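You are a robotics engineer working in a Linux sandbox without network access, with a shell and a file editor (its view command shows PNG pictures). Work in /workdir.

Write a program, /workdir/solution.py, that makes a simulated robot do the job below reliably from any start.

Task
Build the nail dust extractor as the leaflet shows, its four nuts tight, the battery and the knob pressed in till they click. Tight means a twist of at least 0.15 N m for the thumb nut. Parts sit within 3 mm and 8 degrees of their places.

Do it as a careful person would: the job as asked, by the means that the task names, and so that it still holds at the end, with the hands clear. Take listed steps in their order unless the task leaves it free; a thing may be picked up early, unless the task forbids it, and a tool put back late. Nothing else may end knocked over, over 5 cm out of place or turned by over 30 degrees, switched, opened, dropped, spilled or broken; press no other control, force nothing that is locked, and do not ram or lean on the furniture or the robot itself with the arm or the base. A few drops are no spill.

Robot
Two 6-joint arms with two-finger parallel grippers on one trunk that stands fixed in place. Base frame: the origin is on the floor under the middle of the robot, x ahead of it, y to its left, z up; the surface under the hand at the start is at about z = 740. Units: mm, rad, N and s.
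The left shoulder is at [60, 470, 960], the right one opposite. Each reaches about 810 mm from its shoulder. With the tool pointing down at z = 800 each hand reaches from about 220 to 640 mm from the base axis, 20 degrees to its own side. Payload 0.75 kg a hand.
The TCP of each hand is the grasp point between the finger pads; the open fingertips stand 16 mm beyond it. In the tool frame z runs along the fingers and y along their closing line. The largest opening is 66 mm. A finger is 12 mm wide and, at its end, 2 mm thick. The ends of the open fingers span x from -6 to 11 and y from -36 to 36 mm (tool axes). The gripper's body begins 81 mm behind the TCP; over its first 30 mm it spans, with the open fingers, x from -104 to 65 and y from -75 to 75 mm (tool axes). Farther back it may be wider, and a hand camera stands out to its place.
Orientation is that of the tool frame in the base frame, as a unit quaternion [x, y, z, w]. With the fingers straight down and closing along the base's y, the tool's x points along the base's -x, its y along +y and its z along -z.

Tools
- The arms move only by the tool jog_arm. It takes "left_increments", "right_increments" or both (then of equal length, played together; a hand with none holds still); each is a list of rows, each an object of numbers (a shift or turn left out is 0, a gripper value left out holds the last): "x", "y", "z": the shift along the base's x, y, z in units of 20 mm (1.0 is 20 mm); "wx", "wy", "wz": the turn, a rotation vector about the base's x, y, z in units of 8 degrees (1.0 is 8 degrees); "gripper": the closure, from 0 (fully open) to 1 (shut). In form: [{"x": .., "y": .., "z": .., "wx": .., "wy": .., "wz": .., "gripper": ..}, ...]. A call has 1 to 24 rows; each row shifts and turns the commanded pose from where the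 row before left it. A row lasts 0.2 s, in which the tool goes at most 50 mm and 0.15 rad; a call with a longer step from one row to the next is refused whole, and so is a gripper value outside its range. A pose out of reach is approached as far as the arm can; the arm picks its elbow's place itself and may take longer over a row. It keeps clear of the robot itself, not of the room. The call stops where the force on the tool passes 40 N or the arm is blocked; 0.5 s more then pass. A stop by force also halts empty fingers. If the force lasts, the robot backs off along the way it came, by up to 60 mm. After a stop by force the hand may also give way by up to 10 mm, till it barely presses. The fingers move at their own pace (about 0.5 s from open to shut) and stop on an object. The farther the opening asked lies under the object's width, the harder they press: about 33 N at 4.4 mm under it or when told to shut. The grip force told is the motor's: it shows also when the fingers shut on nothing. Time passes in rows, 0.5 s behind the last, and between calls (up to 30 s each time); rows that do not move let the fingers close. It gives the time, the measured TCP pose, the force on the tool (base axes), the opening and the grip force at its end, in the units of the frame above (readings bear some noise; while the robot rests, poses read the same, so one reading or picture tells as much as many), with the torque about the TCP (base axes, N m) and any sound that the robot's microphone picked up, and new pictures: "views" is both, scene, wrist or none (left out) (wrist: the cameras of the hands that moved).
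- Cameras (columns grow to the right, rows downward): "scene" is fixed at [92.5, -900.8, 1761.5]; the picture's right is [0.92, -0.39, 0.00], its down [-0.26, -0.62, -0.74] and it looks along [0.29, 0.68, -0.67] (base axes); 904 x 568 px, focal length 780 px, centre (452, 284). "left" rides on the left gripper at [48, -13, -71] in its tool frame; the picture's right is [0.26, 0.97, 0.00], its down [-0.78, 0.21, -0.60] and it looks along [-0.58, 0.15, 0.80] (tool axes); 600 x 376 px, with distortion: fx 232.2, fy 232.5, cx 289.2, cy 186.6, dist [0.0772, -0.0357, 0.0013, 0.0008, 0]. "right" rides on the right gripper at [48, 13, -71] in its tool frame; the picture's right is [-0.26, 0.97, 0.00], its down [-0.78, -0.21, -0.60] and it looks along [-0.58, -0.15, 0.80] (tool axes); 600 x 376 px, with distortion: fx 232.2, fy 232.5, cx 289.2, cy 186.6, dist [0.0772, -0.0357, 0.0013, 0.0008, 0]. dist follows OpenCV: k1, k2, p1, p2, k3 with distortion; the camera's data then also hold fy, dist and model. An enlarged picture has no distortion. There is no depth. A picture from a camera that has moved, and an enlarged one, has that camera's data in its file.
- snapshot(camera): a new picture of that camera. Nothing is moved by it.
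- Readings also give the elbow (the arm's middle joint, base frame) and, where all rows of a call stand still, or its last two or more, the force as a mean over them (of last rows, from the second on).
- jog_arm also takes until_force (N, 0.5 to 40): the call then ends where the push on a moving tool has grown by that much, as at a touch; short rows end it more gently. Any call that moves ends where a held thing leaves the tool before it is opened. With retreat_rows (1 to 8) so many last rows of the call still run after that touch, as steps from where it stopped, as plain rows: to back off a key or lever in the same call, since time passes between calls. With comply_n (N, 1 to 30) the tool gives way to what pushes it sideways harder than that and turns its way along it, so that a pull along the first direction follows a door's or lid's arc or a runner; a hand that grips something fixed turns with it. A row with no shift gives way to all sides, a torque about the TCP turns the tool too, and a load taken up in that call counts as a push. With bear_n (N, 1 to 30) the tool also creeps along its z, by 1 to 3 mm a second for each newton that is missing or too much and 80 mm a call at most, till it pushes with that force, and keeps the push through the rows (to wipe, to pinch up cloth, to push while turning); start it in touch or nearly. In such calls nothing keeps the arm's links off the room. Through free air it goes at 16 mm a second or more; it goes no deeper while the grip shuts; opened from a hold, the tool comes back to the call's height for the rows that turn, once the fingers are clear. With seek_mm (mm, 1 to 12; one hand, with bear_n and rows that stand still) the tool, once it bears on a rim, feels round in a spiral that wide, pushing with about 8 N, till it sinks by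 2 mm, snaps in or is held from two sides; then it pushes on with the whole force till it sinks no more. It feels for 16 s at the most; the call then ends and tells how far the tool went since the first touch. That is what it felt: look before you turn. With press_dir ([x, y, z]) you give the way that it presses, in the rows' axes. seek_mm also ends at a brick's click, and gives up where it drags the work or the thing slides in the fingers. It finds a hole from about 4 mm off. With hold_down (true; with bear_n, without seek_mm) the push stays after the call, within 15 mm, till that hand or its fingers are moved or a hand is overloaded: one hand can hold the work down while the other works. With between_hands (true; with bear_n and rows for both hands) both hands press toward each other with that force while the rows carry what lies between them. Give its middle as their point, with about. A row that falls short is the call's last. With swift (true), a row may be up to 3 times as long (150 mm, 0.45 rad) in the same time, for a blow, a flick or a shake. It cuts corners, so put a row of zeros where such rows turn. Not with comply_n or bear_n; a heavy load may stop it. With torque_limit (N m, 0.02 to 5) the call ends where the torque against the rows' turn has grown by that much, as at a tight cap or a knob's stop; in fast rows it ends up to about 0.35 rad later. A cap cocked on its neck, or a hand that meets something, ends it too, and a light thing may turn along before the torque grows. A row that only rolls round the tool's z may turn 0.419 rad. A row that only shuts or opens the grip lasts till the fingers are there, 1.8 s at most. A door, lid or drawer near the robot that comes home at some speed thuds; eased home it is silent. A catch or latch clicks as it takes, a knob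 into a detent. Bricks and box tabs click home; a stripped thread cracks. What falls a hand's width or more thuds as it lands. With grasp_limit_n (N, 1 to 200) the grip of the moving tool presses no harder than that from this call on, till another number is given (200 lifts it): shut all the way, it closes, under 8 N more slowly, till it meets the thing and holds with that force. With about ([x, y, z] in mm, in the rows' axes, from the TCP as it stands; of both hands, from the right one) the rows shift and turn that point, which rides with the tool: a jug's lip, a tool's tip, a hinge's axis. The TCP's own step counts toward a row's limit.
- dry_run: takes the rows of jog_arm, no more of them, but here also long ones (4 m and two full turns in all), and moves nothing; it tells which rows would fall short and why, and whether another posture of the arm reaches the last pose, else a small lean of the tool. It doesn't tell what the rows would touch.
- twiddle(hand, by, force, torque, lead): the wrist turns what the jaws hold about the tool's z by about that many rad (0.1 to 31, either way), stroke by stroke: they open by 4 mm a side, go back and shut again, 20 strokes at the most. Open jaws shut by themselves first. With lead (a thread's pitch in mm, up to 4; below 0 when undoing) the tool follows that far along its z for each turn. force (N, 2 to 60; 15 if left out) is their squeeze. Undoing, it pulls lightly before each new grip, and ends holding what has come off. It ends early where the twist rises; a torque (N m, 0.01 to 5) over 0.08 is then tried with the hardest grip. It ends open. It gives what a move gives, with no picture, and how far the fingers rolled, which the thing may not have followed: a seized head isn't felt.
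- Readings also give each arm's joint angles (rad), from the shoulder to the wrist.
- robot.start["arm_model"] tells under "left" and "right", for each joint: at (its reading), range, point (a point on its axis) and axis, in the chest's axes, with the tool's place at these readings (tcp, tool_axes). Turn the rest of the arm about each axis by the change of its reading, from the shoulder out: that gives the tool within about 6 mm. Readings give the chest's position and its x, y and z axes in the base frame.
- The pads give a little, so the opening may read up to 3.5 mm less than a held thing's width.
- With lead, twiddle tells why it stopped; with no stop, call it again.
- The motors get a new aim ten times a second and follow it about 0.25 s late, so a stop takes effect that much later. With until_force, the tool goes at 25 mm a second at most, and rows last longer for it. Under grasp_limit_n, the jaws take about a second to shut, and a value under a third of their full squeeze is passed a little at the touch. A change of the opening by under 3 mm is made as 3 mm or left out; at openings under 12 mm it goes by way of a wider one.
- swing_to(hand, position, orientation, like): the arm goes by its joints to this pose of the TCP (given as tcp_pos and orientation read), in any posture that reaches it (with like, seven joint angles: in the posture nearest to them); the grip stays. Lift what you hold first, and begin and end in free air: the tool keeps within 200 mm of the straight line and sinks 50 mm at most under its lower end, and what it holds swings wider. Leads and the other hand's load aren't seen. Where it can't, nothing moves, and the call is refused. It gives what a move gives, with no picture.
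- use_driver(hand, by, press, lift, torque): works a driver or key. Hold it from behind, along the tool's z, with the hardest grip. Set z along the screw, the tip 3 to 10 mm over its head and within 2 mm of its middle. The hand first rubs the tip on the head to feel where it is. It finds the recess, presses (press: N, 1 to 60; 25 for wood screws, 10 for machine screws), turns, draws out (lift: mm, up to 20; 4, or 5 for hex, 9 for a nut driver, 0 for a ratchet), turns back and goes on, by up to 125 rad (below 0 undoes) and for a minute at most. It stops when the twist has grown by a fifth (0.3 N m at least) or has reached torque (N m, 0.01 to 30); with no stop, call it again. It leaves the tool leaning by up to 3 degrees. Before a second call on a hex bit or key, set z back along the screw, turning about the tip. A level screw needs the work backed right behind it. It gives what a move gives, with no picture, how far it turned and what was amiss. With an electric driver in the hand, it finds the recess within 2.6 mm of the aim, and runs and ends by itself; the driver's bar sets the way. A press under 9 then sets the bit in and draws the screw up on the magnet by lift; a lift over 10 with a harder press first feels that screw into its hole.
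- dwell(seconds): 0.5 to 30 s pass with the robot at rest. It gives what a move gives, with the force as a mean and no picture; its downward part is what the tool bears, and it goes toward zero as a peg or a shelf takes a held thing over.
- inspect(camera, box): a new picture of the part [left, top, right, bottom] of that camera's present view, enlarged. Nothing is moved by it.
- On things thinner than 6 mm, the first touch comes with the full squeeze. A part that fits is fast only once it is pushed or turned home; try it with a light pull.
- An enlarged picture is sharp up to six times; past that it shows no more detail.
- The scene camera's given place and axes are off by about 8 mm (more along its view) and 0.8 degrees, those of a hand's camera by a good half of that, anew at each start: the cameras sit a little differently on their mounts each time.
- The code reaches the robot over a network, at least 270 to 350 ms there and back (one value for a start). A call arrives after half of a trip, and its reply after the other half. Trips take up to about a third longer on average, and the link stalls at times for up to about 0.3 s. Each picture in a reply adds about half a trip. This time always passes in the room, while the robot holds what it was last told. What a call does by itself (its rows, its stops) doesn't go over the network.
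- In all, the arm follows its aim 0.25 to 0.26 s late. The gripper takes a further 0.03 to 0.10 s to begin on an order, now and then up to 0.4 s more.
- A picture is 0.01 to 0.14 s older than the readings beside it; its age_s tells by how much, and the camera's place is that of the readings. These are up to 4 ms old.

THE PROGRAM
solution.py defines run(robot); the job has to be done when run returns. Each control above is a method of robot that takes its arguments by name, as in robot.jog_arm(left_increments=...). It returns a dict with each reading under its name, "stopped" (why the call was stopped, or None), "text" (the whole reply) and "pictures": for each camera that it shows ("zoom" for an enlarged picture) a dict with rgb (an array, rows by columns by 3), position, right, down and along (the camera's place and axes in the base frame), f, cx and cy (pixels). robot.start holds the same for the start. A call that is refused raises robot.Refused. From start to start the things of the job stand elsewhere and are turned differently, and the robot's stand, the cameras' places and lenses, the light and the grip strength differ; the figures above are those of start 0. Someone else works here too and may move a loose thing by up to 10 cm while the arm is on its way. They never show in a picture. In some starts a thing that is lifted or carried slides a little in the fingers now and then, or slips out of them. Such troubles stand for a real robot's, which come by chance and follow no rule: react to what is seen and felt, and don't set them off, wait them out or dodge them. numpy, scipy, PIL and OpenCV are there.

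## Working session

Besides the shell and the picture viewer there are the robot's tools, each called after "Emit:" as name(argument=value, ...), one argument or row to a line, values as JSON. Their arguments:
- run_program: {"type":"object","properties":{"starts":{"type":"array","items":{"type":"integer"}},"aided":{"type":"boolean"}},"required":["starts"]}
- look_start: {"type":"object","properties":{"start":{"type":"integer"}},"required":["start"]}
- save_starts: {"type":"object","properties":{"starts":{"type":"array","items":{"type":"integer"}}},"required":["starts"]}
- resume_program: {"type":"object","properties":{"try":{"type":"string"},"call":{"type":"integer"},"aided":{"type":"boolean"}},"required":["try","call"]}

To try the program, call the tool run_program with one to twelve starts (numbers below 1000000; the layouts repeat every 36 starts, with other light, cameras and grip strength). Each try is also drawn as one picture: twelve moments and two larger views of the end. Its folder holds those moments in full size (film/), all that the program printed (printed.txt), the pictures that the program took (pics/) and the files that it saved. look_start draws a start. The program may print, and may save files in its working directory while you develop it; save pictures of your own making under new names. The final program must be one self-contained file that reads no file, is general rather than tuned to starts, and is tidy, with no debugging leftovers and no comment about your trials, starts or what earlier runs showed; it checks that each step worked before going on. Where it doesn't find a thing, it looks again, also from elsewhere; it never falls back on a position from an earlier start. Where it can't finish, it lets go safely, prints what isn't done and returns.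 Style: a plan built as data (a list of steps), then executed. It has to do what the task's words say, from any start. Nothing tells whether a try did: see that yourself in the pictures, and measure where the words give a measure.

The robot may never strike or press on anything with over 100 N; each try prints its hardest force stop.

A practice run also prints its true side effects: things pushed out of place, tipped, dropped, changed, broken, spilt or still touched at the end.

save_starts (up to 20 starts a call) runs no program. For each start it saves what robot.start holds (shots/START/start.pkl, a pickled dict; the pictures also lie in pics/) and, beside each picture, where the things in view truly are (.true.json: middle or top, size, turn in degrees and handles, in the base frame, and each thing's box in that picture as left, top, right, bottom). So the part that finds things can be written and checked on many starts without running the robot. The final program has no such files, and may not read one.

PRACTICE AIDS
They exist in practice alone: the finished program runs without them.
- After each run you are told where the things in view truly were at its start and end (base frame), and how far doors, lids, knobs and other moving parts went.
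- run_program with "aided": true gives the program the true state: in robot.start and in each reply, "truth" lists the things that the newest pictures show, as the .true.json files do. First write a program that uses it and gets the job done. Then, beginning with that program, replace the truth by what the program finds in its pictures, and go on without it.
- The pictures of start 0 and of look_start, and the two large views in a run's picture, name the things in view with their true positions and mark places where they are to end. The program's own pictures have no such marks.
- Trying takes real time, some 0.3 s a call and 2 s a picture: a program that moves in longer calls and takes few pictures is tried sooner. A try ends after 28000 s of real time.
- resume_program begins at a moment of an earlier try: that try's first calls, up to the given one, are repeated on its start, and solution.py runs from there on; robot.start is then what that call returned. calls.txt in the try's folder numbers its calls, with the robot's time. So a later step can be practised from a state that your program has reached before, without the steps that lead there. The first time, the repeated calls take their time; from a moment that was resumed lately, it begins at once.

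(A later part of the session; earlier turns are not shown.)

```bash
cd /workdir && cat src/f_bench.py src/g_survey.py src/h_finder.py
```

```text
# ---------------------------------------------------------------- the bench

class Bench:
    """Knows where things are, and moves the hands between them."""

    def __init__(self, robot):
        self.arms = [Arm(robot, "left"), Arm(robot, "right")]
        self.calibration = Calibration(self.arms)
        self.middle, self.props, self.things, self.away = None, {}, [], []
        self.chance = np.random.default_rng(0)

    @property
    def housing(self):
        return self.props["housing"][1]

    def lay_out(self, housing):
        """The housing stands in the middle of the work space."""
        self.middle = np.r_[carry(housing, (25, -26, 0))[:2], TABLE]
        self.props = {"housing": (HOUSING, housing), "walls": (WALLS, pose(self.middle)),
                      "leaflet": (LEAFLET_ZONE, pose(self.middle))}

    def move_housing(self, place):
        """Notes that the housing, with all that is fitted to it, now stands here."""
        place = flat([*place[:2, 3], self.housing[2, 3]], yaw_of(place))
        for thing in self.things:
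            if thing.seated:
                thing.pose = place @ inverse(self.housing) @ thing.pose
        self.props["housing"] = HOUSING, place

    def solids(self, but=()):
        """The placed solids of all but these things and props."""
        bodies = {**self.props, **{thing: (thing.kind.shape, thing.pose) for thing in self.things}}
        return [(solid, place) for body, (shape, place) in bodies.items() if body not in but for solid in shape.solids]

    def room(self, points, but=(), enough=25.0, ground=TABLE):
        """How far each point is from the table and from all that stands on it, up to what is enough."""
        room = np.minimum(points[:, 2] - ground, enough)
        low, high = points.min(0) - enough, points.max(0) + enough
        for solid, place in self.solids(but):
            corners = carry(place, solid.corners)
            if (corners.min(0) < high).all() and (corners.max(0) > low).all():
                room = np.minimum(room, solid.distance(carry(inverse(place), points)))
        return room

    def support(self, spot, span):
        """The height at which a thing this wide lies with its middle over a spot."""
        for mat in set(MATS) & set(self.props):
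            x, y, _ = carry(inverse(self.props[mat][1]), spot)
            if mat == "right mat" and span > 140 and -5 < x < 115 and abs(y - 59) < 22:
                return TABLE + 16
            if abs(x) < 120 and abs(y) < 130:
                return TABLE + 8
        return TABLE

    def in_sight(self, eye, points, but=()):
        shown = np.ones(len(points), bool)
        for solid, place in self.solids(but):
            back = inverse(place)
            shown &= ~solid.hides(carry(back, points), carry(back, eye), 0)
        return shown

    def way(self, arm, goal):
        """Postures that lead to a pose through free air, the lowest such way; None if there is none."""
        skin, but = arm.skin(), [arm.load]
        ends = np.array([self.room(carry(tool, skin), but).min() for tool in (arm.target, goal)])
        detours = ((0, 700), (860, 590), (900, 590), (950, 590), (900, 480), (980, 450))
        for margin, (level, reach) in itertools.product((22, 10), detours):
            over = [arm.posture(arm.lifted(tool, level, reach)) for tool in (arm.target, goal)] if level else []
            corners = [arm.aim, *over, arm.posture(goal)]
            if any(q is None for q in corners):
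                continue
            postures = []
            for a, b in zip(corners, corners[1:]):
                steps = np.abs(b - a) / [0.06, 0.06, 0.11, 0.12, 0.12, 0.13] * (1.5 if arm.load else 1)
                shares = np.linspace(0, 1, int(np.ceil(steps.max() * 1.3)) + 1)[1:]
                postures += [a + (b - a) * (share - np.sin(2 * np.pi * share) / 15) for share in shares]
            tools = [arm.chain.forward(q + arm.offsets) for q in postures]
            gone = np.array([[np.linalg.norm(tool[:3, 3] - end[:3, 3]) for end in (arm.target, goal)] for tool in tools])
            if all(self.room(carry(tool, skin), but).min() > min(margin, (ends - 3 + far * 0.2).min()) for tool, far in zip(tools, gone)):
                return postures
        return None

    def travel(self, arm, goal):
        """Takes a hand to a pose, with the other one out of the way."""
        for other in self.arms:
            if other is not arm:
                self.park(other)
        if arm in self.away:
            self.away.remove(arm)
        self.go(arm, goal)

    def go(self, arm, goal):
        postures = self.way(arm, goal)
        if postures is None:
            raise Trouble("there is no free way for the %s hand" % arm.side)
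        arm.trim = np.zeros(6)
        arm.play(postures or [arm.aim])
        if arm.adrift or np.linalg.norm(arm.error[:3]) > 15:
            arm.anchor()

    def park(self, arm):
        if arm not in self.away:
            self.go(arm, hand_pose(arm.chain.shoulder * [0, 0.9, 0] + [320, 0, 1020]))
            self.away.append(arm)

    def aimed(self, arm, target, distance, yaw, lean, roll=0.0, aside=0.0):
        """The tool pose that shows a target in the part of the picture that the fingers leave free, so far aside."""
        tool = hand_pose((0, 0, 0), heading(target - arm.chain.shoulder) + yaw, lean) @ pose(axes=spin([roll, 0, 0]))
        sight = unit([1.1 * np.tan(aside), -0.41 - 0.15 * abs(aside), 1])
        return shifted(tool, target - carry(tool @ arm.nominal_mount, distance * sight))

    def is_free(self, arm, tool):
        return self.room(carry(tool, arm.skin()), [arm.load]).min() > 22

    def vantage(self, target, distance, unlike=(), arms=None):
        """An arm and a pose for it that show the target well, from another side than these eyes."""
        options = []
        for arm, yaw, lean, roll in itertools.product(arms or self.arms, np.arange(-3, 4) * 0.5, np.arange(-4, 6) * 0.15,
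                                                      np.arange(-2, 3) * 0.3):
            tool = self.aimed(arm, target, distance, yaw, lean, roll, roll)
            q, eye = arm.posture(tool), arm.camera(tool)[:3, 3]
            if q is not None:
                sight = unit(eye - target)
                apart = min([np.arccos(np.clip(sight @ unit(other - target), -1, 1)) for other in unlike], default=1)
                cost = (np.abs(q - arm.aim).max() + 1.5 * (arm in self.away) + 4 * abs(np.arccos(sight[2]) - 0.35)
                        + 15 * max(0, 0.55 - apart) + 3 * abs(roll))
                options.append((cost, arm, tool, eye))
        for _, arm, tool, eye in sorted(options, key=lambda option: option[0]):
            if self.in_sight(eye, target + 8 * compass(4), MATS).all() and self.is_free(arm, tool) and self.way(arm, tool) is not None:
                return arm, tool
        raise Trouble("no hand can look at %.0f, %.0f" % tuple(target[:2]))


# ---------------------------------------------------------------- finding the housing

HOUSING_CORNERS = np.array([(x, y, 60) for x in (-82, 132) for y in (-134, 82)])


def merit(fit):
    return fit.quality * min(1, fit.count / 300)


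def find_housing(bench):
    """Looks over the table till the housing shows, and makes it the mark for the calibration."""
    arm = bench.arms[0]
    for place, lean in (((350, 100, 1040), 0), ((370, 200, 1060), 0.2), ((330, 30, 1060), 0.25), ((300, 150, 1080), 0.1)):
        bench.travel(arm, hand_pose(place, 0, lean))
        view = arm.look()
        guesses = search([view], HOUSING, grid([470, 80, TABLE], 130, 200, 8), np.radians(np.arange(-180, 180, 5.0)), 8)
        fit = max((Fit([view], HOUSING, guess, moved_spread(spread(9, 4), guess[:3, 3] - view.eye)
                       + spread([10, 10, 1], [0.1, 0.1, 4])) for _, guess in guesses), key=merit)
        if merit(fit) > 0.48:
            bench.calibration.add_mark("housing", flat([*fit.pose[:2, 3], TABLE], yaw_of(fit.pose)))
            bench.calibration.add(arm, view, "housing", fit)
            bench.lay_out(bench.calibration.mark("housing"))
            return
    raise Trouble("the housing isn't to be seen")


def telling_poses(bench, arm, count):
    """Poses from which a view of the housing tells most about the arm."""
    calibration, options = bench.calibration, []
    target = carry(bench.housing, (20, -30, 50))
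    for _ in range(2500):
        distance, *angles = bench.chance.uniform([200, -2, -0.4, -0.5], [420, 2, 0.8, 0.5])
        tool = bench.aimed(arm, target, distance, *angles)
        q = arm.posture(tool)
        if q is not None and abs(q[3]) < 1 and len(options) < 250 and bench.room(carry(tool, arm.skin()), enough=70).min() > 60:
            camera = arm.camera(tool)
            noise = moved_spread(spread(0.25, 0.06), target - camera[:3, 3]) + spread(distance ** 2 / 3e5, distance / 3000)
            options.append((tool, calibration.miss(arm, q, "housing", camera, bench.housing)[1], noise))
    doubt, chosen = calibration.covariance, []
    while options and len(chosen) < count:
        gains = [np.linalg.det(slopes @ doubt @ slopes.T + noise) / np.linalg.det(noise) for _, slopes, noise in options]
        tool, slopes, noise = options.pop(np.argmax(gains))
        doubt = doubt - doubt @ slopes.T @ np.linalg.solve(slopes @ doubt @ slopes.T + noise, slopes @ doubt)
        chosen.append(arm.posture(tool))
    return chosen


def sight_housing(bench, arm):
    """Adds the present view of the housing to the calibration; tells whether that worked."""
    view = arm.look()
    guess, doubt = bench.calibration.expect(arm, view, "housing")
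    twists = bench.chance.multivariate_normal(np.zeros(6), doubt, 25 if np.trace(doubt[:3, :3]) > 50 else 2)
    starts = [guess] + [nudged(guess, twist, guess[:3, 3]) for twist in twists]
    fit = max((Fit([view], HOUSING, guess, doubt, start=start) for start in starts), key=merit)
    fit = Fit([arm.zoom(carry(fit.pose, HOUSING_CORNERS), 12), view], HOUSING, guess, doubt * 25, Fit.FINE, fit.pose)
    if merit(fit) > 0.48:
        bench.calibration.add(arm, view, "housing", fit)
        bench.lay_out(bench.calibration.mark("housing"))
    return merit(fit) > 0.48


def calibrate(bench):
    for arm in bench.arms:
        arm.anchor()
    find_housing(bench)
    for arm in bench.arms:
        missing = 9
        for _ in range(3):
            postures = telling_poses(bench, arm, missing)
            while postures:
                q = postures.pop(np.argmin([np.abs(q - arm.aim).max() for q in postures]))
                goal = arm.chain.forward(q + arm.offsets)
                if bench.way(arm, goal) is not None:
                    bench.travel(arm, goal)
                    missing -= sight_housing(bench, arm)
        if missing > 2:
            raise Trouble("the %s arm can't be calibrated" % arm.side)
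        arm.slack = 1.5


# ---------------------------------------------------------------- finding the parts

def work_space(bench, height):
    """Spots where parts may lie: just over the table, and over what stands on it up to this height."""
    spots = grid(bench.middle + [35, -20, 12], 280, 560, 20)
    for _ in range(10):
        spots[bench.room(spots, MATS, 6) < 5, 2] += 10
    return spots[spots[:, 2] < TABLE + height]


def shows_well(view, spots):
    """Which spots lie near, steeply below, and in the part of the picture that the fingers leave free."""
    sights = view.eye - spots
    return ((np.abs(view.project(spots) - [290, 56]) < [270, 46]).all(1) & (np.linalg.norm(sights, axis=1) < 430)
            & (np.linalg.norm(sights[:, :2], axis=1) < 0.9 * sights[:, 2]))


def sweep(bench, spots, strays):
    """Views that between them show these spots, but for so many stray ones."""
    lens = {arm: View(arm.lens, None) for arm in bench.arms}
    while len(spots) > strays:
        options = []
        for _ in range(600):
            arm = bench.arms[bench.chance.integers(2)]
            target = spots[bench.chance.integers(len(spots))]
            tool = bench.aimed(arm, target, *bench.chance.uniform([260, -1.6, -0.5], [340, 1.6, 0.7]))
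            q, view = arm.posture(tool), lens[arm]
            if q is not None:
                view.pose = arm.camera(tool)
                shown = shows_well(view, spots)
                effort = 1.5 + np.abs(q - arm.aim).max() + 2 * (arm in bench.away)
                options.append((shown.sum() / effort, arm, tool, shown))
        for _, arm, tool, shown in sorted(options, key=lambda option: -option[0])[:60]:
            shown &= bench.in_sight(arm.camera(tool)[:3, 3], spots, MATS)
            if shown.any() and bench.is_free(arm, tool) and bench.way(arm, tool) is not None:
                break
        else:
            return
        bench.travel(arm, tool)
        spots = spots[~shown]
        yield arm.look()


def find_props(bench, views):
    """The mats and the leaflet, which the hands have to keep clear of."""
    for name, (shape, offset, reach) in PROPS.items():
        spot = bench.middle + offset
        near = [view.behind(bench.solids(but=["leaflet"])) for view in
                sorted(views, key=lambda view: -view.shows(spot + shape.edges[:, :3]).sum())[:8]]
        guesses = search(near, shape, grid(spot, *reach, 6), np.radians(np.arange(-24, 25, 2.0)), 4, 3)
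        fit = max((Fit(near, shape, guess, spread([6, 6, 1], [0.1, 0.1, 2]), Fit.WIDE) for _, guess in guesses),
                  key=lambda fit: fit.support)
        if fit.quality > 0.25:
            yield name, (shape, flat([*fit.pose[:2, 3], TABLE], yaw_of(fit.pose)))


def around(middle, half):
    return np.array([middle + half * np.array([x, y, 0]) for x in (-1, 1) for y in (-1, 1)])


def stride_of(views, kind, place):
    """The size in pixels of the smallest detail worth fitting."""
    scale = min(view.focal[0] / view.depth(place[:3, 3]) for view in views)
    return float(np.clip(scale * kind.shape.step / 3.5, 1, 2.5))


def evidence(fit, kind):
    """Grows with the length of the edges that the pictures bear out, and shrinks with that of the others."""
    return (fit.support - 0.45 * fit.count) * kind.shape.step


def refit(views, kind, guess, doubt, blurs=Fit.NEAR):
    return Fit(views, kind.shape, guess, doubt, blurs, stride=stride_of(views, kind, guess))


def rivals_at(view, spot, kinds, reach):
    """The best fits near a spot of these kinds of parts, in the ways that they may lie, each with its kind."""
    rivals = []
    for kind in kinds:
        places = grid(spot - 7 * UP, reach, reach, kind.shape.step * 1.5)
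        doubt = spread([3, 3, 5], [1.5, 1.5, 8] if kind.radius < 15 else [6, 6, 8])
        for i, stance in enumerate(kind.stances):
            span = 2 * np.pi / (kind.turns if kind.turns and i in (0, 2) else 1)
            yaws = np.arange(0, span, 0.13 if kind.turns else 0.26) if kind.turns or i == 1 else np.zeros(1)
            fits = [refit([view], kind, guess, doubt, Fit.WIDE) for _, guess in search([view], kind.shape, places, yaws, 4, 3, stance)]
            rivals += [(fit, kind) for fit in sorted(fits, key=lambda fit: -evidence(fit, kind))[:2] if fit.quality > 0.38]
    return sorted(rivals, key=lambda rival: -evidence(*rival))[:8]


def settled(views, kind, guess):
    """The fit to several views; a level one, unless a tilted one is clearly better."""
    fit = refit(views, kind, guess, spread([4, 4, 6], 8), Fit.WIDE)
    middle, upright = carry(fit.pose, kind.middle), fit.pose[:3, np.abs(fit.pose[2, :3]).argmax()]
    if not kind.turns and abs(fit.pose[2, 2]) < 0.7:
        level = flat(middle, heading(fit.pose[:3, 2])) @ pose(axes=kind.stances[1][:3, :3]) @ pose(-kind.middle)
    else:
        level = nudged(fit.pose, np.r_[0, 0, 0, np.cross(upright * np.sign(upright[2]), UP)], middle)
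    level = refit(views, kind, level, spread(3, [0.05, 0.05, 5]))
    fit = level if level.support > 0.96 * fit.support else fit
    singles = [refit([view], kind, fit.pose, spread(0.4, 0.2), Fit.FINE) for view in views]
    fit.support, fit.count = sum(single.support for single in singles), sum(single.count for single in singles)
    return fit


def verdict(views, rivals):
    """The rival that the views bear out best. A part is taken to stand upright unless they clearly tell otherwise."""
    def weight(rival):
        return evidence(*rival) * (1.0 if is_upright(rival[0].pose) else 0.85)
    return max(((settled(views, kind, fit.pose), kind) for fit, kind in rivals), key=weight)


class Finder:
    """Finds the parts on the table."""
    GOOD = 0.52

    def __init__(self, bench):
        self.bench = bench

    def missing(self, kind):
        return KIT[kind] - sum(thing.kind is kind for thing in self.bench.things)

    def unexplained(self, eye, spot, kind):
        """Where a part lies that shows in line with a spot on the table; None if what is known explains it."""
        bench = self.bench
        ray = spot + np.outer(np.arange(108, -1, -3), (eye - spot) / (eye - spot)[2])
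        blocked = np.flatnonzero(bench.room(ray, MATS, 4) < 3)
        spot = ray[max(0, blocked[0] - 2)] if len(blocked) else spot
        if any(np.linalg.norm((thing.middle - spot) * [1, 1, 0.3]) < thing.kind.radius + 8
               for thing in bench.things if kind.colour and thing.kind.colour == kind.colour):
            return None
        return spot if (np.abs(spot - bench.middle - [35, -20, 0])[:2] < [310, 600]).all() else None

    def colour_clues(self, views, colour):
        clues = []
        for view in views:
            for name, pixel, area in view.patches():
                spot = view.on_level(pixel, TABLE + 12)
                if name == colour and PATCH_AREAS[name][0] < area < PATCH_AREAS[name][1]:
                    clues.append((area * min(1, (380 / np.linalg.norm(spot - view.eye)) ** 6), view.eye, spot[0]))
        spots, weights = np.reshape([clue[2] for clue in clues], (-1, 3)), np.array([clue[0] for clue in clues])
        for _, eye, spot in clues:
            near = np.linalg.norm(spots - spot, axis=1) < 0.4 * np.sqrt(PATCH_AREAS[colour][1])
            yield weights[near].sum(), eye, weights[near] @ spots[near] / weights[near].sum()

    def edge_clues(self, views, kind):
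        free = grid(self.bench.middle + [0, -20, 10], 200, 560, 9)
        free = free[self.bench.room(free, MATS, 15, 0) > 14]
        for view in views:
            spots = free[view.shows(free) & (np.linalg.norm(free - view.eye, axis=1) < 430)]
            if len(spots):
                score, place = search([view], kind.shape, spots, np.radians(np.arange(0, 180, 10)), 1, 3)[0]
                yield score, view.eye, place[:3, 3] + 4 * UP

    def examine(self, spot, kinds):
        """Looks at a spot from two sides; gives the part of these kinds that lies there, if any."""
        radius = max(kind.radius for kind in kinds)
        first, arm = self.close_up(spot, radius, 18 + 0.45 * radius)
        rivals = rivals_at(first, spot, kinds, 10 + 0.45 * radius)
        if not rivals:
            return None
        fit, kind = rivals[0]
        second, _ = self.close_up(carry(fit.pose, kind.middle), kind.radius, 22, [first.eye], [arm])
        fit, kind = verdict([first, second], rivals)
        return Thing(kind, fit.pose) if fit.quality > self.GOOD else None

    def close_up(self, spot, radius, margin, unlike=(), arms=None):
        arm, tool = self.bench.vantage(spot, 165 + 1.9 * radius, unlike, arms)
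        self.bench.travel(arm, tool)
        return arm.zoom(around(spot, radius + margin)), arm

    def gather(self, views, kinds, height):
        """Follows up what these views show of the missing parts, up to a height above the table."""
        for kind in kinds:
            if not self.missing(kind):
                continue
            clues = self.colour_clues(views, kind.colour) if kind.colour else self.edge_clues(views, kind)
            tried = []
            for _, eye, spot in sorted(clues, key=lambda clue: -clue[0]):
                if not self.missing(kind) or len(tried) >= KIT[kind] + 6:
                    break
                spot = self.unexplained(eye, spot, kind)
                if spot is not None and spot[2] < TABLE + height and all(
                        np.linalg.norm(spot - other) > 8 + 0.4 * kind.radius for other in tried):
                    tried.append(spot)
                    self.follow_up(spot, kind)

    def follow_up(self, spot, kind):
        kinds = [other for other in KIT if other is kind or kind.colour and other.colour == kind.colour and self.missing(other)]
        try:
            thing = self.examine(spot, kinds)
        except Stopped:
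            raise
        except Trouble:
            return
        if thing and self.bench.room(thing.middle[None], MATS).min() > 2:
            self.bench.things.append(thing)

    def survey(self):
        """The first look over the table."""
        bench = self.bench
        views = list(sweep(bench, work_space(bench, 15), 50))
        bench.props.update(find_props(bench, views))
        spots = work_space(bench, 15)
        for view in views:
            spots = spots[~(shows_well(view, spots) & bench.in_sight(view.eye, spots, MATS))]
        self.gather([*views, *sweep(bench, spots, 25)], KIT, 15)
        for _ in range(2):
            self.search(KIT, bench.middle, 700, 15)

    def search(self, kinds, near, reach, height):
        """Looks for the missing parts of these kinds within reach of a place."""
        if any(self.missing(kind) for kind in kinds):
            spots = work_space(self.bench, height)
            spots = spots[np.linalg.norm((spots - near)[:, :2], axis=1) < reach]
            self.gather(list(sweep(self.bench, spots, len(spots) // 80)), kinds, height)
```

```bash
cd /workdir && cat src/i_planner.py src/j_worker.py src/k_builder.py
```

```text
# ---------------------------------------------------------------- grips

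LEANS = np.radians(np.arange(-40, 51, 5))
TURN_STEP = 0.13


def pinch(yaw, lean, middle, tip):
    """The tool pose in which the pads cross the upright through the origin at one height, with their tips at another."""
    tool = hand_pose((0, 0, 0), yaw, lean)
    return shifted(tool, middle * UP - carry(tool, FINGERTIP - UP * (middle - tip) / np.cos(lean)))


def upright_grip(kind, yaw, lean):
    tip = kind.lowest + 5 * abs(np.sin(lean))
    return pinch(yaw, lean, max(tip + 1.5, (kind.lowest + kind.highest) / 2), tip)


def toppled_grip(height, yaw, lean):
    return pinch(yaw, lean, height / 2, max(height / 2 - 3.5 * np.cos(lean), 1.2 + 5 * abs(np.sin(lean))))


def grips_of(kind, place):
    """The tool poses in a part's frame by which it can be taken as it lies, and the widths that they hold."""
    axis = np.abs(place[2, :3]).argmax()
    up = np.eye(3)[axis] * np.sign(place[2, axis])
    along = np.eye(3)[2 if axis == 0 else 0]
    axes = np.column_stack([along, np.cross(up, along), up])
    extent = np.abs(axes.T) @ kind.size
    foot = pose(kind.middle - up * extent[2] / 2, axes)
    if kind.handle and axis == 2:
        sides = [(yaw, kind.width) for yaw in np.arange(24) * np.pi / 12]
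    else:
        sides = [(i * np.pi / 2, extent[1 - i % 2]) for i in range(4) if extent[1 - i % 2] < 50 and (kind.turns or i % 2 == 0)]
    if is_upright(place) and not kind.handle:
        sides = [(0, kind.width), (np.pi, kind.width)]
    grips = [foot @ (upright_grip(kind, yaw, lean) if is_upright(place) else toppled_grip(extent[2], yaw, lean))
             for (yaw, _), lean in itertools.product(sides, LEANS)]
    return np.array(grips), np.repeat([width for _, width in sides], len(LEANS))


def stances_near(kind, place):
    """The stances that one carry can give a part that lies so, and that don't take it farther from upright."""
    tilt = tilt_of(place)
    return [stance for stance in kind.stances if tilt - 2.2 < tilt_of(stance) < min(tilt + 0.7, 2.2)]


def strain(arm, tools, rise):
    """How awkward each of these tool poses is for an arm; infinite where it plainly can't take them."""
    wrists = tools[..., :3, 3] - arm.chain.LINKS[5, 2] * tools[..., :3, 2] - arm.chain.shoulder
    stretch = np.maximum(np.linalg.norm(wrists, axis=-1), np.linalg.norm(wrists + rise * UP, axis=-1))
    lean = np.arccos(np.clip(-tools[..., 2, 2], -1, 1))
    outwards = -(tools[..., :2, 0] * wrists[..., :2]).sum(-1) / np.linalg.norm(wrists[..., :2], axis=-1)
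    cost = 2.5 * lean ** 2 + 0.8 * lean + 0.25 * (1 - outwards) + (np.maximum(stretch - 560, 0) / 45) ** 2
    return np.where((stretch < 600) & (lean < 0.96) & (np.abs(tools[..., 2, 1]) < 0.35), cost, np.inf)


class Carry:
    """One way to take a part somewhere: the arm, the grip, the width held, the opening before it, and the goal."""

    def __init__(self, thing, arm, grip, width, opening, goal, cost):
        self.thing, self.arm, self.grip, self.width, self.opening = thing, arm, grip, width, opening
        self.goal, self.cost, self.last = goal, cost, True


class Planner:
    """Chooses arms, grips, and places to put a part down on its way."""
    REGRIP = 1.5

    def __init__(self, bench, shunned=()):
        """shunned: tool poses at which a grip has failed."""
        self.bench, self.shunned = bench, shunned
        self.known = {}

    def fits(self, arm, tool, gap, rise, but):
        """Whether the hand can come straight down to a pose from so far above it."""
        key = (arm.side, gap, rise, tool.round(2).tobytes())
            self.known[key] = all(arm.posture(raised(tool, height)) is not None for height in (0, rise, -12))
            if self.known[key]:
                skin = hand_skin(gap)
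                points, need = carry(tool, skin), np.clip(0.07 * (16 - skin[:, 2]) - 3, -3, 8)
                self.known[key] = (points[:, 2] - TABLE > need + 8 * (skin[:, 2] < -20)).all() and all(
                    (self.bench.room(points + height * UP, but, 12, -100) > np.maximum(need + 2, 1.0)).all()
                    for height in (0, 8, 20, 40))

    def efforts(self, takes, puts, rise):
        """The cost for each arm of each pair of tool poses."""
        costs = np.array([0.6 * strain(arm, takes, 40) + strain(arm, puts, rise) + 0.1 * (arm in self.bench.away)
                          for arm in self.bench.arms])
        for tool in self.shunned:
            near = np.linalg.norm(takes[..., :3, 3] - tool[:3, 3], axis=-1) < 30
            costs += 1.5 * near * (takes[..., :3, 1] @ tool[:3, 1]) ** 4
        return costs

    def direct(self, thing, place, goals, rise, play):
        """The easiest carry from a place to one of the goals, where the fingers open by play; None if there is none."""
        grips, widths = grips_of(thing.kind, place)
        takes, puts = place @ grips, np.array(goals)[:, None] @ grips
        costs = self.efforts(takes, puts, rise)
        for index in np.argsort(costs, axis=None)[:np.isfinite(costs).sum()]:
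            a, goal, grip = np.unravel_index(index, costs.shape)
            arm, width = self.bench.arms[a], widths[grip]
            opening = next((width + more for more in (13, 7) if self.fits(arm, takes[grip], width + more, 40, [thing])), None)
            if opening and self.fits(arm, puts[goal, grip], width + play, rise, [thing]):
                return Carry(thing, arm, grips[grip], width, opening, goals[goal], costs[a, goal, grip])
        return None

    def resting_places(self, thing, stance):
        """For each free spot, the poses in which a part can lie there in this stance."""
        bench, half = self.bench, np.abs(stance[:3, :3]) @ thing.kind.size / 2
        floor = grid([*bench.middle[:2], TABLE], 320, 480, 4)
        free = [(bench.room(floor + level * UP, [thing], 8) > 5.5) & (floor[:, 0] > bench.middle[0] - 180) for level in (6, 14, 22, 30)]
        outline = np.array(list(itertools.product(*(np.linspace(-h, h, int(h / 3) + 2) for h in half[:2]), [0])))
        for spot in grid([*bench.middle[:2], 0], 175, 350, 25):
            spot[2] = bench.support(spot, 2 * half[:2].min())
            level, places = int(spot[2] - TABLE) // 8, []
            for yaw in np.arange(24) * np.pi / 12:
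                x, y, _ = np.rint((carry(flat(spot, yaw), outline) - floor[0]) / 4).astype(int).T
                if free[level][161 * y + x].all() and free[level + 1][161 * y + x].all():
                    places.append(flat(spot, yaw) @ stance)
            if places:
                yield np.array(places)

    def route(self, thing, goals, rise, play):
        """The first carry of the easiest way to one of the goals, with at most one stop; None if there is none."""
        kind, best = thing.kind, self.direct(thing, thing.pose, goals, rise, play)
        if best and best.cost < self.REGRIP + 0.8:
            return best
        stops, grips = [], grips_of(kind, thing.pose)[0]
        for stance in stances_near(kind, thing.pose):
            next_grips = grips_of(kind, stance)[0]
            puts = np.array(goals)[:, None] @ next_grips
            ends = np.array([strain(arm, puts, rise).min(0) for arm in self.bench.arms])
            for places in self.resting_places(thing, stance):
                there = self.efforts(thing.pose @ grips, places[:, None] @ grips, 40).min((0, 2))
                onwards = np.array([0.6 * strain(arm, places[:, None] @ next_grips, 40) for arm in self.bench.arms])
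                costs = self.REGRIP + 0.6 * there + (onwards + ends[:, None]).min((0, 2))
                stops += [(costs[i], places[i]) for i in np.argsort(costs)[:2]]
        for bound, place in sorted(stops, key=lambda stop: stop[0])[:60]:
            if bound + 0.2 > (best.cost if best else 50):
                break
            first = self.direct(thing, thing.pose, [raised(place, 2 * (tilt_of(place @ inverse(thing.pose)) > 1))], 40, 6)
            second = first and self.direct(thing, place, goals, rise, play)
            if second and (not best or self.REGRIP + 0.6 * first.cost + second.cost < best.cost):
                best, first.last, first.cost = first, False, self.REGRIP + 0.6 * first.cost + second.cost
        return best

    def next_carry(self, things, goals, rise, play):
        """What to do first to get one of these like parts to one of the goals."""
        def cost_of(how):
            return how.cost if how else np.inf
        things = sorted(things, key=lambda thing: cost_of(self.direct(thing, thing.pose, goals, rise, play)))
        for thing in things:
            how = self.route(thing, goals, rise, play)
            if not how and not is_upright(thing.pose):
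                spots = sorted(self.resting_places(thing, np.eye(4)), key=lambda places: abs(places[0, 1, 3] - self.bench.middle[1]))
                how = self.route(thing, [raised(place, 2) for places in spots[:40:4] for place in places[::2]], 40, 6)
                if how:
                    how.last = False
            if how:
                return how
        raise Trouble("no hand can get the %s to its place" % things[0].kind.name)

    def stroke(self, nut):
        """The arm that best turns a nut, and its grips on the nut along one clockwise stroke."""
        options, centre = [], pose(nut.pose[:3, 3])
        for arm, lean in itertools.product(self.bench.arms, LEANS[LEANS >= 0]):
            outwards = heading(nut.middle - arm.chain.shoulder)
            grips = [raised(upright_grip(NUT, outwards, lean), 1.5)]
            while len(grips) < 24 and all(np.isfinite(strain(arm, centre @ grip, 12)) and self.fits(arm, centre @ grip, 36, 12, [nut])
                                          for grip in (grips[0], grips[-1])):
                grips = [flat((0, 0, 0), TURN_STEP) @ grips[0], *grips, flat((0, 0, 0), -TURN_STEP) @ grips[-1]]
            options.append((len(grips) * TURN_STEP - 2.5 * lean, arm, grips[1:-1]))
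        _, arm, grips = max(options, key=lambda option: option[0])
        if len(grips) < 5:
            raise Trouble("no hand can turn the nut")
        return arm, grips

    def poke(self, thing):
        """The arm that best presses on a part, and its pose with the shut fingertips on the part's top."""
        options, top = [], carry(thing.pose, 2 * thing.kind.middle)
        for arm, lean in itertools.product(self.bench.arms, LEANS[LEANS >= 0]):
            tool = hand_pose((0, 0, 0), heading(top - arm.chain.shoulder), lean)
            tool = shifted(tool, top - carry(tool, FINGERTIP + [4 * (lean > 0.1), 0, 0]))
            if self.fits(arm, tool, 0, 30, [thing]):
                options.append((float(strain(arm, tool, 30)), arm, tool))
        if not options:
            raise Trouble("no hand can press on the %s" % thing.kind.name)
        return min(options, key=lambda option: option[0])[1:]


# ---------------------------------------------------------------- handling

class Lost(Trouble):
    """A part that isn't where it was, on the table or in the hand."""

    def __init__(self, thing, why):
        super().__init__("the %s %s" % (thing.kind.name, why))
        self.thing = thing


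def close_view(arm, kind, place, margin):
    return arm.zoom(carry(place, kind.middle + (kind.corners - kind.middle) * (1 + margin / kind.radius)), 2)


class Worker:
    """Takes parts up and puts them down."""

    def __init__(self, robot):
        self.bench = Bench(robot)
        self.finder = Finder(self.bench)
        self.shunned = []

    @property
    def planner(self):
        return Planner(self.bench, self.shunned)

    def check_place(self, arm, thing):
        """Makes sure from above that a part still lies where it did, and tells its place more exactly."""
        view = close_view(arm, thing.kind, thing.pose, 10)
        tilt = 0.3 if thing.kind.radius < 15 else 1
        fit = refit([view], thing.kind, thing.pose, spread([2, 2, 0.8], [tilt, tilt, 2]), Fit.WIDE)
        if fit.quality < 0.5:
            raise Lost(thing, "has moved")
        thing.pose = fit.pose

    def check_load(self, arm):
        """Makes sure that a part is still in the hand, and tells how it sits there."""
        thing, kind = arm.load, arm.load.kind
        thing.pose = arm.tool @ arm.grip
        if arm.gap < arm.width - 5:
            arm.load = None
            raise Lost(thing, "has left the hand")
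        view = close_view(arm, kind, thing.pose, 8)
        view.tinted = kind is not SPACER
        fit = refit([view], kind, view.tool @ arm.grip, spread([1.2, 1.2, 0.7], 1.5))
        arm.grip = inverse(view.tool) @ fit.pose

    def take(self, how):
        arm, thing, kind = how.arm, how.thing, how.thing.kind
        arm.open_to(how.opening)
        self.bench.travel(arm, raised(thing.pose @ how.grip, 40))
        self.check_place(arm, thing)
        self.shunned.append(thing.pose @ how.grip)
        arm.descend(thing.pose @ how.grip, 1.0)
        arm.open_to(0, grasp_limit_n=kind.squeeze)
        offset = (inverse(arm.tool) @ thing.pose @ how.grip)[:3, 3]
        if not -5 < arm.gap - how.width < 2.5:
            arm.open_to(how.opening)
            raise Lost(thing, "isn't between the fingers")
        arm.load, arm.grip, arm.width = thing, shifted(inverse(how.grip), offset * [1, 0, 1]), how.width
        arm.rise(40)
        self.check_load(arm)
        self.shunned.pop()

    def let_go(self, arm, rise, play=6):
        arm.relieve()
        arm.load.pose = arm.tool @ arm.grip
        arm.open_to(arm.width + play)
        arm.load = None
        arm.rise(rise)

    def set_down(self, arm, place):
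        """Puts what a hand holds down by touch."""
        self.bench.travel(arm, raised(place @ inverse(arm.grip), 40))
        self.check_load(arm)
        tool = place @ inverse(arm.grip)
        arm.descend(raised(tool, 5), 1.5)
        arm.sink(tool[2, 3] - 6, 1.5, 3)
        self.let_go(arm, 40)

    def fetch(self, kind, goal, rise, play):
        """Gets a part into a hand that can take it to the goal."""
        for _ in range(4):
            things = [thing for thing in self.bench.things if thing.kind is kind and not thing.seated]
            if not things:
                raise Trouble("no %s is to be seen" % kind.name)
            how = self.planner.next_carry(things, kind.alike(goal), rise, play)
            self.take(how)
            if how.last:
                return how
            self.set_down(how.arm, how.goal)
        raise Trouble("the %s doesn't get within reach" % kind.name)

    def among_parts(self, view, but=None):
        """The view with the fitted parts and the hand's load known to stand in its way."""
        things = [thing for thing in self.bench.things if thing.seated and thing is not but]
        view = view.behind((solid, thing.pose) for thing in things for solid in thing.kind.shape.solids)
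        view.covers += view.load
        return view

    def housing_from(self, arm):
        """The housing's pose as it shows from here."""
        return Fit([self.among_parts(arm.look())], HOUSING, self.bench.housing, spread([1.5, 1.5, 0.5], [0.1, 0.1, 0.4]), Fit.FINE).pose


# ---------------------------------------------------------------- the job

class Step:
    """One line of the plan: what to do with which kind of part, and where its seat is in the housing's frame.

    mouth: the height at which the part meets its guides. low: the height at which it is let go, if not in its seat.
    rests: the height at which it then stays, if not in its seat. play: by how much the fingers open to let it go.
    """

    def __init__(self, action, kind, place, yaw=0.0, mouth=POST_TOP, low=None, rests=None, play=6):
        self.action, self.kind, self.seat = action, kind, flat(place, yaw)
        self.mouth, self.play = mouth, play
        self.low, self.rests = low or place[2], rests or place[2]

    def at(self, height):
        return raised(self.seat, height - self.seat[2, 3])

    def __str__(self):
        return "%s the %s at %.0f, %.0f" % (self.action, self.kind.name, *self.seat[:2, 3])


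SHAFT, POCKET = (-42, -108, 48), (59.5, -108, 21.5)
NUT_SEAT, THREAD_TOP, PITCH = 78.4, 83.4, 0.8
PLAN = [
    *[Step("fit", DAMPER, (x, y, FLOOR), low=79) for x, y in POSTS],
    Step("fit", FAN, (0, 0, 18.5)),
    *[Step("fit", SPACER, (x, y, 43.5), low=79) for x, y in POSTS],
    Step("fit", FRAME, (0, 0, 53.5)),
    *[Step("fit", CASSETTE, (0, y, 55.5), mouth=65.5) for y in (26.7, -26.7)],
    Step("fit", GRILLE, (0, 0, 76.5)),
    *[step for x, y in POSTS for step in (Step("fit", NUT, (x, y, NUT_SEAT), low=THREAD_TOP, rests=THREAD_TOP),
                                          Step("tighten", NUT, (x, y, NUT_SEAT)))],
    Step("fit", KNOB, SHAFT, mouth=56, low=50, rests=50),
    Step("press", KNOB, SHAFT),
    Step("fit", BATTERY, POCKET, mouth=DECK, low=37.5, rests=37.5, play=4),
    Step("press", BATTERY, POCKET),
    Step("fit", REST, (105, 0, WALL_TOP), yaw=np.pi / 2, mouth=87),
]


class Builder(Worker):
    """Does the steps of the plan."""
    TRIES = 4

    def prepare(self):
        calibrate(self.bench)
        self.finder.survey()

    def do(self, step):
        for tries_left in reversed(range(self.TRIES)):
            try:
                return getattr(self, step.action)(step)
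            except Trouble as trouble:
                print("%s: %s" % (step, trouble))
                if not tries_left:
                    raise
                self.clear_hands()
                if isinstance(trouble, Lost):
                    self.bench.things.remove(trouble.thing)
                    self.finder.survey(trouble.thing.middle)

    def clear_hands(self):
        for arm in self.bench.arms:
            if arm not in self.bench.away:
                arm.rise(40)

    def part_at(self, step):
        seat = (self.bench.housing @ step.seat)[:3, 3]
        return min((thing for thing in self.bench.things if thing.kind is step.kind and thing.seated),
                   key=lambda thing: np.linalg.norm(thing.pose[:3, 3] - seat))

    def fit(self, step):
        rise = max(step.mouth + 22, POST_TOP + 15) - step.low
        how = self.fetch(step.kind, self.bench.housing @ step.at(step.low), rise, step.play)
        arm, thing, goal = how.arm, how.thing, inverse(self.bench.housing) @ how.goal
        for miss in [np.zeros(3), np.zeros(3), *compass(4)]:
            self.bench.travel(arm, raised(self.bench.housing @ goal @ inverse(arm.grip), rise))
            self.check_load(arm)
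            if self.insert(arm, shifted(self.housing_from(arm) @ goal, miss) @ inverse(arm.grip), step.mouth - step.low):
                break
            arm.rise(rise)
        else:
            raise Trouble("the %s doesn't go in" % step.kind.name)
        self.let_go(arm, rise, step.play)
        thing.pose = raised(self.bench.housing @ goal, step.rests - step.low)
        self.confirm(arm, thing)
        thing.seated = True

    def insert(self, arm, tool, depth):
        """Lowers a part into its guides, which begin so far above the pose; tells whether it got there."""
        level = tool[2, 3]
        arm.descend(raised(tool, depth + 2.5), 0.6)
        if arm.sink(level + max(0, depth - 6), 2.5, 6):
            arm.sink(level - 2, 4, 6)
        return arm.tool[2, 3] < level + 2.5

    def confirm(self, arm, thing):
        """Makes sure that a part shows in its place."""
        view = self.among_parts(close_view(arm, thing.kind, thing.pose, 8), thing).behind(self.bench.fixtures)
        view.tinted = thing.kind not in (SPACER, KNOB)
        fit = refit([view], thing.kind, thing.pose, spread([1, 1, 2], 1), Fit.WIDE)
        return fit

    def tighten(self, step):
        nut = self.part_at(step)
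        arm, grips = self.planner.stroke(nut)
        arm.open_to(36)
        self.bench.travel(arm, raised(pose(nut.pose[:3, 3]) @ grips[0], 12))
        turned, looked, firm = 0.0, -np.inf, 0
        while firm < 2:
            if turned > looked + 6:
                nut.pose, looked = pose(self.confirm(arm, nut).pose[:3, 3]), turned
            if turned > 70:
                raise Trouble("the nut doesn't get tight")
            gone, tight = self.turn(arm, nut, grips, turned > 28)
            turned, firm = turned + gone, (firm + 1) * tight
        arm.rise(30)

    def turn(self, arm, nut, grips, carefully):
        """One stroke, from above the nut and back there; tells how far it went and whether the nut was tight."""
        tools = [raised(nut.pose @ grip, -i * TURN_STEP * PITCH / (2 * np.pi)) for i, grip in enumerate(grips)]
        arm.slide(tools[0], 2.5)
        arm.correct(0.6)
        if np.linalg.norm(arm.error[:3]) > 2.5:
            arm.play([arm.aim])
        arm.open_to(0, grasp_limit_n=40 if carefully else NUT.squeeze)
        if abs(arm.gap - 21) > 2.5:
            raise Trouble("the nut isn't between the fingers")
        done, twists, tight = 1, [], False
        while done < len(tools) and not tight:
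            piece = tools[done:done + 2 if carefully else None]
            arm.follow(piece)
            done += len(piece)
            twists.append(arm.twist)
            tight = carefully and (twists[-1] > 0.33 or sum(twists[-3:]) > 0.65)
        arm.open_to(36)
        nut.pose = raised(nut.pose, tools[done - 1][2, 3] - tools[0][2, 3])
        arm.follow([raised(tool, 5) for tool in tools[done - 1::-1]])
        return (done - 1) * TURN_STEP, tight

    def press(self, step):
        thing = self.part_at(step)
        arm, tool = self.planner.poke(thing)
        arm.open_to(0, grasp_limit_n=10)
        self.bench.travel(arm, raised(tool, 30))
        arm.descend(raised(tool, 5))
        arm.clicked, force = False, 6
        arm.sink((self.bench.housing @ step.seat)[2, 3] - thing.pose[2, 3] + tool[2, 3] - 3, 1.5, 3)
        while not arm.clicked and force < 36:
            level = arm.tool[2, 3]
            arm.bear(force)
            force += 2.5 * (level - arm.tool[2, 3] < 0.7)
        arm.bear(0)
        arm.rise(30)
        if not arm.clicked:
            raise Trouble("the %s doesn't click" % step.kind.name)
        thing.pose = raised(thing.pose, (self.bench.housing @ step.seat)[2, 3] - thing.pose[2, 3])

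    def finish(self):
        self.clear_hands()
        for arm in self.bench.arms:
            self.bench.park(arm)


def run(robot):
    builder, steps = Builder(robot), list(PLAN)
    try:
        builder.prepare()
        while steps:
            builder.do(steps[0])
            steps.pop(0)
    except (Trouble, robot.Refused) as trouble:
        print("Not done, as %s:" % trouble, "; ".join(map(str, steps)))
    builder.finish()
```

```bash
cd /workdir && cat dev/harness.py dev/x_log.py dev/x_full.py dev/off.py dev/p2.py dev/build.py dev/a7.py
```

```text
import pickle,time,os,traceback
np.set_printoptions(suppress=True,precision=1,linewidth=220)
LOG=open('log.txt','w')
def log(*a): print(*a,file=LOG,flush=True)
DEG=np.array([1,1,1,57.3,57.3,57.3])
def keep(v,gap=66): return dict(rgb=v.rgb,pose=v.pose,f=v.focal,c=v.centre,lens=v.lens,tool=v.tool,gap=gap)
class Proxy:
    def __init__(s,r): s._r=r; s.start=r.start; s.Refused=getattr(r,'Refused',None); s.n=0; s.last=r.start
    def __getattr__(s,name):
        f=getattr(s._r,name)
        def call(**k):
            s.n+=1; r=f(**k); s.last=r
            if r.get('stopped'): log('   STOP',s.n,name,r['stopped'])
            odd=[l for l in r['text'].split('\n') if l and not l.startswith(('left','right','time','chest'))]
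            if odd and name not in('snapshot','inspect'): log('   TEXT',s.n,odd)
            return r
        return call
def plain(o,memo):
    if isinstance(o,Proxy): return ('@robot',)
    if isinstance(o,Kind): return ('@kind',o.name)
    if isinstance(o,(list,tuple)): return type(o)(plain(x,memo) for x in o)
    if isinstance(o,dict): return {k:plain(x,memo) for k,x in o.items()}
    if isinstance(o,Shape): return ('@mat',[m[0] for m in MATS].index(o))
    if type(o).__name__ in globals() and hasattr(o,'__dict__'):
        if id(o) in memo: return ('@ref',id(o))
        memo[id(o)]=o; return ('@obj',id(o),type(o).__name__,plain(o.__dict__,memo))
    return o
def unplain(o,memo,robot):
    if isinstance(o,tuple) and o and isinstance(o[0],str) and o[0][:1]=='@':
        if o[0]=='@robot': return robot
        if o[0]=='@kind': return [k for k in KIT if k.name==o[1]][0]
        if o[0]=='@mat': return MATS[o[1]][0]
        if o[0]=='@ref': return memo[o[1]]
        x=object.__new__(globals()[o[2]]); memo[o[1]]=x; x.__dict__.update(unplain(o[3],memo,robot)); return x
    if isinstance(o,(list,tuple)): return type(o)(unplain(x,memo,robot) for x in o)
    if isinstance(o,dict): return {k:unplain(x,memo,robot) for k,x in o.items()}
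    return o
def checkpoint(P,w,tag):
    pickle.dump((P.n,plain(w,{})),open(f'ck_{tag}.pkl','wb')); log(f'CK {tag} call {P.n} t {max(a.reply["time"] for a in w.bench.arms)}')
def restore(P,path):
    P.n,d=pickle.load(open(path,'rb')); return unplain(d,{},P)
def overlay(v,shape,P,name,text=''):
    im=v.rgb[...,::-1].copy()
    for p in edge_pixels(v,shape,P)[1]: cv2.circle(im,(int(p[0]*16),int(p[1]*16)),12,(0,0,255),-1,cv2.LINE_AA,4)
    cv2.putText(im,text,(3,14),0,.5,(0,255,255),1); cv2.imwrite(name+'.jpg',im)

def run(robot):
    global PX
    PX=Proxy(robot)
    try: main(PX)
    except Exception: log(traceback.format_exc()); print(traceback.format_exc()[-300:])
    pickle.dump(REC,open('rec.pkl','wb'))
def peek(arm,pts,shapes=(),name='p'):
    v=arm.zoom(pts); im=v.rgb[...,::-1].copy()
    for shape,P in shapes:
        for p in edge_pixels(v,shape,P)[1]: cv2.circle(im,(int(p[0]*16),int(p[1]*16)),12,(0,0,255),-1,cv2.LINE_AA,4)
    cv2.imwrite('f_%04d%s.jpg'%(PX.n,name),im); return v
_refit=refit; TRACE=[0]; REC=[]
def refit(views,kind,guess,doubt,blurs=Fit.NEAR):
    f=_refit(views,kind,guess,doubt,blurs)
    if TRACE[0]:
        log('   fit',kind.name,'q%.2f'%f.quality,f.count,twist_between(guess,f.pose,guess[:3,3])*DEG); overlay(views[0],kind.shape,f.pose,'f_%04d'%PX.n,kind.name)
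    return f
_play=Arm.play
def play(self,*a,**k):
    _play(self,*a,**k)
    REC.append((self.side,self.chain.solve(self.command),self.angles,np.r_[self.reading('ft_force'),self.reading('ft_torque')],self.way.copy(),self.aim))
    if TRACE[0]>1: log('     ',PX.n,'z%.1f'%self.target[2,3],'err',self.error*DEG,'F',np.array(self.reading('ft_force')),'gap',self.gap)
Arm.play=play
def wrap(cls,name,before=None,after=None):
    f=getattr(cls,name)
    def g(self,*a,**k):
        if before: before(self,*a,**k)
        r=f(self,*a,**k)
        if after: after(self,r,*a,**k)
        return r
    setattr(cls,name,g)
def lean_of(T): return np.degrees(np.arccos(-T[2,2].clip(-1,1)))
wrap(Worker,'take',lambda s,how: log(' TAKE',how.thing.kind.name,how.thing.pose[:3,3],'tilt %.0f'%np.degrees(tilt_of(how.thing.pose)),how.arm.side,'lean %.0f->%.0f'%(lean_of(how.thing.pose@how.grip),lean_of(how.goal@how.grip)),'cost %.1f'%how.cost,how.last or how.goal[:3,3],'call',PX.n),
     lambda s,r,how: log('   gap',how.arm.gap,how.arm.reading('grasp_force')))
wrap(Worker,'housing_from',None,lambda s,r,arm: log('   housing',twist_between(s.bench.housing,r,(arm.tool)[:3,3])*DEG))
wrap(Builder,'insert',None,lambda s,r,arm,tool,depth: log('   insert',r,'over %.1f'%(arm.tool[2,3]-tool[2,3]),'err',arm.error*DEG,'push %.1f'%arm.push,'call',PX.n))
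wrap(Planner,'stroke',None,lambda s,r,nut: log(' STROKE',r[0].side,len(r[1]),'lean %.0f'%lean_of(r[1][0]),'D %.0f'%np.linalg.norm((nut.middle-r[0].chain.shoulder)[:2])))
wrap(Planner,'poke',None,lambda s,r,th: log(' POKE',r[0].side,'lean %.0f'%lean_of(r[1])))
wrap(Arm,'bear',None,lambda s,r,f: log('   bear',f,'err',s.error*DEG,'z %.1f'%s.tool[2,3],'F',np.array(s.reading('ft_force'))))
TW=[]
_tw=Arm.twist
def _twist(s):
    t=_tw.fget(s); TW.append((t,s.error)); return t
Arm.twist=property(_twist)
def _turned(s,r,arm,nut,grips,c):
    log('   turn',PX.n,'%.1f'%r[0],r[1],'tw',[int(100*t) for t,_ in TW],'maxerr',np.abs([e[:3] for _,e in TW]).max(0),'end',TW[-1][1][:3]); TW.clear()
wrap(Builder,'turn',None,_turned)
def do_steps(P,w,steps):
    for i in steps:
        log('STEP',i,PLAN[i],'call',P.n,'real %.0f'%(time.time()-T0)); w.do(PLAN[i]); checkpoint(P,w,'%02d'%(i+1))
T0=time.time()
def upgrade(w):
    w.__class__=Builder; w.__dict__.setdefault('shunned',[])
    for a in w.bench.arms: a.__dict__.setdefault('adrift',False); a.__dict__.setdefault('clicked',False)
    return w
def main(P):
    w=Builder(P); w.prepare(); checkpoint(P,w,'00'); TRACE[0]=1
    log('housing',w.bench.housing[:3,3],np.degrees(yaw_of(w.bench.housing)),'mats',len(w.bench.mats),'things',len(w.bench.things))
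    do_steps(P,w,range(len(PLAN))); w.finish(); print('DONE')
import os; os.chdir('/workdir/out')
exec(open('/workdir/dev/ld.py').read())
exec(open('/workdir/dev/harness.py').read())
class _R: start=None
PX=Proxy(_R())
def ck(run,tag): return restore(PX,f'/workdir/runs/{run}/ck_{tag}.pkl')
import json
def pic(path):
    d=json.load(open(path+'.json')); d['rgb']=cv2.imread(path+'.png')[...,::-1].copy(); return d
def views_of(run,w,lo,hi,zoom=False):
    out=[]
    calls={int(l.split()[0]):l.split()[3] for l in open(f'/workdir/runs/{run}/calls.txt')}
    for f in sorted(glob.glob(f'/workdir/runs/{run}/pics/*.json'),key=lambda f:int(f.split('/')[-1].split('_')[0])):
        n,side=f.split('/')[-1][:-5].split('_')[:2]; n=int(n)
        if lo<=n<=hi and side!='scene' and ('zoom' in f)==zoom:
            d=pic(f[:-5]); arm=min(w.bench.arms,key=lambda a:a.side not in f and a.side not in str(d.get('camera')))
            v=arm.view_of(d); v.n=n; out.append(v)
    return out
exec(open('/workdir/dev/ld.py').read())
import json,time
NAMES={'fan damper':DAMPER,'frame spacer':SPACER,'extractor fan':FAN,'filter frame':FRAME,'filter cassette':CASSETTE,'extractor grille':GRILLE,'wrist rest':REST,'thumb nut':NUT}
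def world(st):
    class R: start=pickle.load(open(f'/workdir/shots/{st}/start.pkl','rb'))
    T={}
    for f in glob.glob(f'/workdir/shots/{st}/pics/*.true.json'):
        for t in json.load(open(f))['things']: T[(t['name'],tuple(t['centre']))]=t
    b=Bench(R)
    for t in T.values():
        c=np.array(t['centre'],float)
        if 'housing' in t['name']: b.lay_out(flat([c[0],c[1],740],np.radians(t['yaw']+90))@pose((-25,26,0)))
        elif t['name'] in NAMES:
            k=NAMES[t['name']]; S=k.stances[1] if t['tilt']==90 else np.eye(4); z=c[2]-carry(S,k.middle)[2]
            b.things.append(Thing(k,flat([c[0],c[1],z],np.radians(t['yaw']+(0 if k is REST else 90)))@S))
    b.props['leaflet']=PROPS['leaflet'][0],pose(b.middle+[235,0,0])
    return b
def lean(T): return round(np.degrees(np.arccos(-T[2,2].clip(-1,1))))
def trial(b,verbose=True):
    out=[]; fake=b.middle*[0,0,1]+[300,0,60]
    for s in PLAN:
        if s.action!='fit': continue
        k=s.kind; goal=b.housing@s.at(s.low); rise=max(s.mouth+22,POST_TOP+15)-s.low
        cand=[t for t in b.things if t.kind is k and not t.seated]; txt=k.name[0]
        if not cand: b.things.append(Thing(k,b.housing@s.seat)); b.things[-1].seated=True; continue
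        for hop in range(4):
            try: how=Planner(b).next_carry(cand,k.alike(goal),rise,s.play)
            except Trouble: txt+='FAIL%s'%(cand[0].middle-b.middle*[1,1,0])[:2].round(); th=cand[0]; break
            th=how.thing; txt+='%s%d/%d'%(how.arm.side[0].upper(),lean(th.pose@how.grip),lean(how.goal@how.grip)); th.pose=how.goal
            if how.last: break
            txt+='>'
        th.pose=b.housing@s.seat; th.seated=True
        if verbose or '>' in txt or 'FAIL' in txt or how.cost>3.5: out.append(txt)
    return out
if __name__=='__main__':
  for st in map(int,sys.argv[1:]):
    b=world(st); t0=time.time(); out=trial(b,False)
    print(st,b.middle[:2].round(),' '.join(out),'%.0fs'%(time.time()-t0),flush=True)
import sys,glob
s=''.join(open(f).read() for f in sorted(glob.glob('/workdir/src/*.py')))
for f in sys.argv[1:]: s+='\n\n'+open(f'/workdir/dev/{f}.py').read()
compile(s,'solution.py','exec'); open('/workdir/solution.py','w').write(s)
exec(open('/workdir/dev/off.py').read())
import time
def old(run):
    n,d=pickle.load(open(f'/workdir/runs/{run}/ck_00.pkl','rb'))
    global MATS; keep=MATS; MATS=[(None,),(None,)]; w=unplain(d,{},PX); MATS=keep
    b=w.bench; H=b.__dict__.pop('housing'); b.lay_out(H); return w
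for run,lo,hi in (('027_start2',80,144),('027_start1',78,140),('027_start6',78,140)):
    w=old(run); b=w.bench; things=b.things; b.things=[]
    V=views_of(run,w,lo,hi); t=time.time()
    _F=Fit; Q=[]
    class Fit(_F):
        def __init__(s,*a,**k): super().__init__(*a,**k); Q.append((round(s.quality,2),(s.pose[:2,3]-b.middle[:2]).round().tolist()))
    R=dict(find_props(b,V)); Fit=_F
    print(run,len(V),'%.1fs'%(time.time()-t)); [print('   ',Q[i:i+4]) for i in (0,4,8)]
    for n,(s,P) in R.items(): print(' ',n,P[:3,3]-b.middle,'%.1f'%np.degrees(yaw_of(P)))
    b.props.update(R); b.things=things
    s,P=R['leaflet']; near=sorted(V,key=lambda v:-v.shows(carry(P,s.edges[:,:3])).sum())[:2]
    tile([draw(v,s,P,1) for v in near],2,f'/workdir/out/l{run}.png')
    for k in KIT:
        if w.finder.missing(k):
            t=time.time(); c=sorted(w.finder.colour_clues(V,k.colour) if k.colour else w.finder.edge_clues(V,k),key=lambda c:-c[0])
            print('  ',k.name,'%.1fs'%(time.time()-t),[(round(float(s),2),p.round().tolist()) for s,e,q in c for p in [w.finder.unexplained(e,q,k)] if p is not None and p[2]<755][:6])
```

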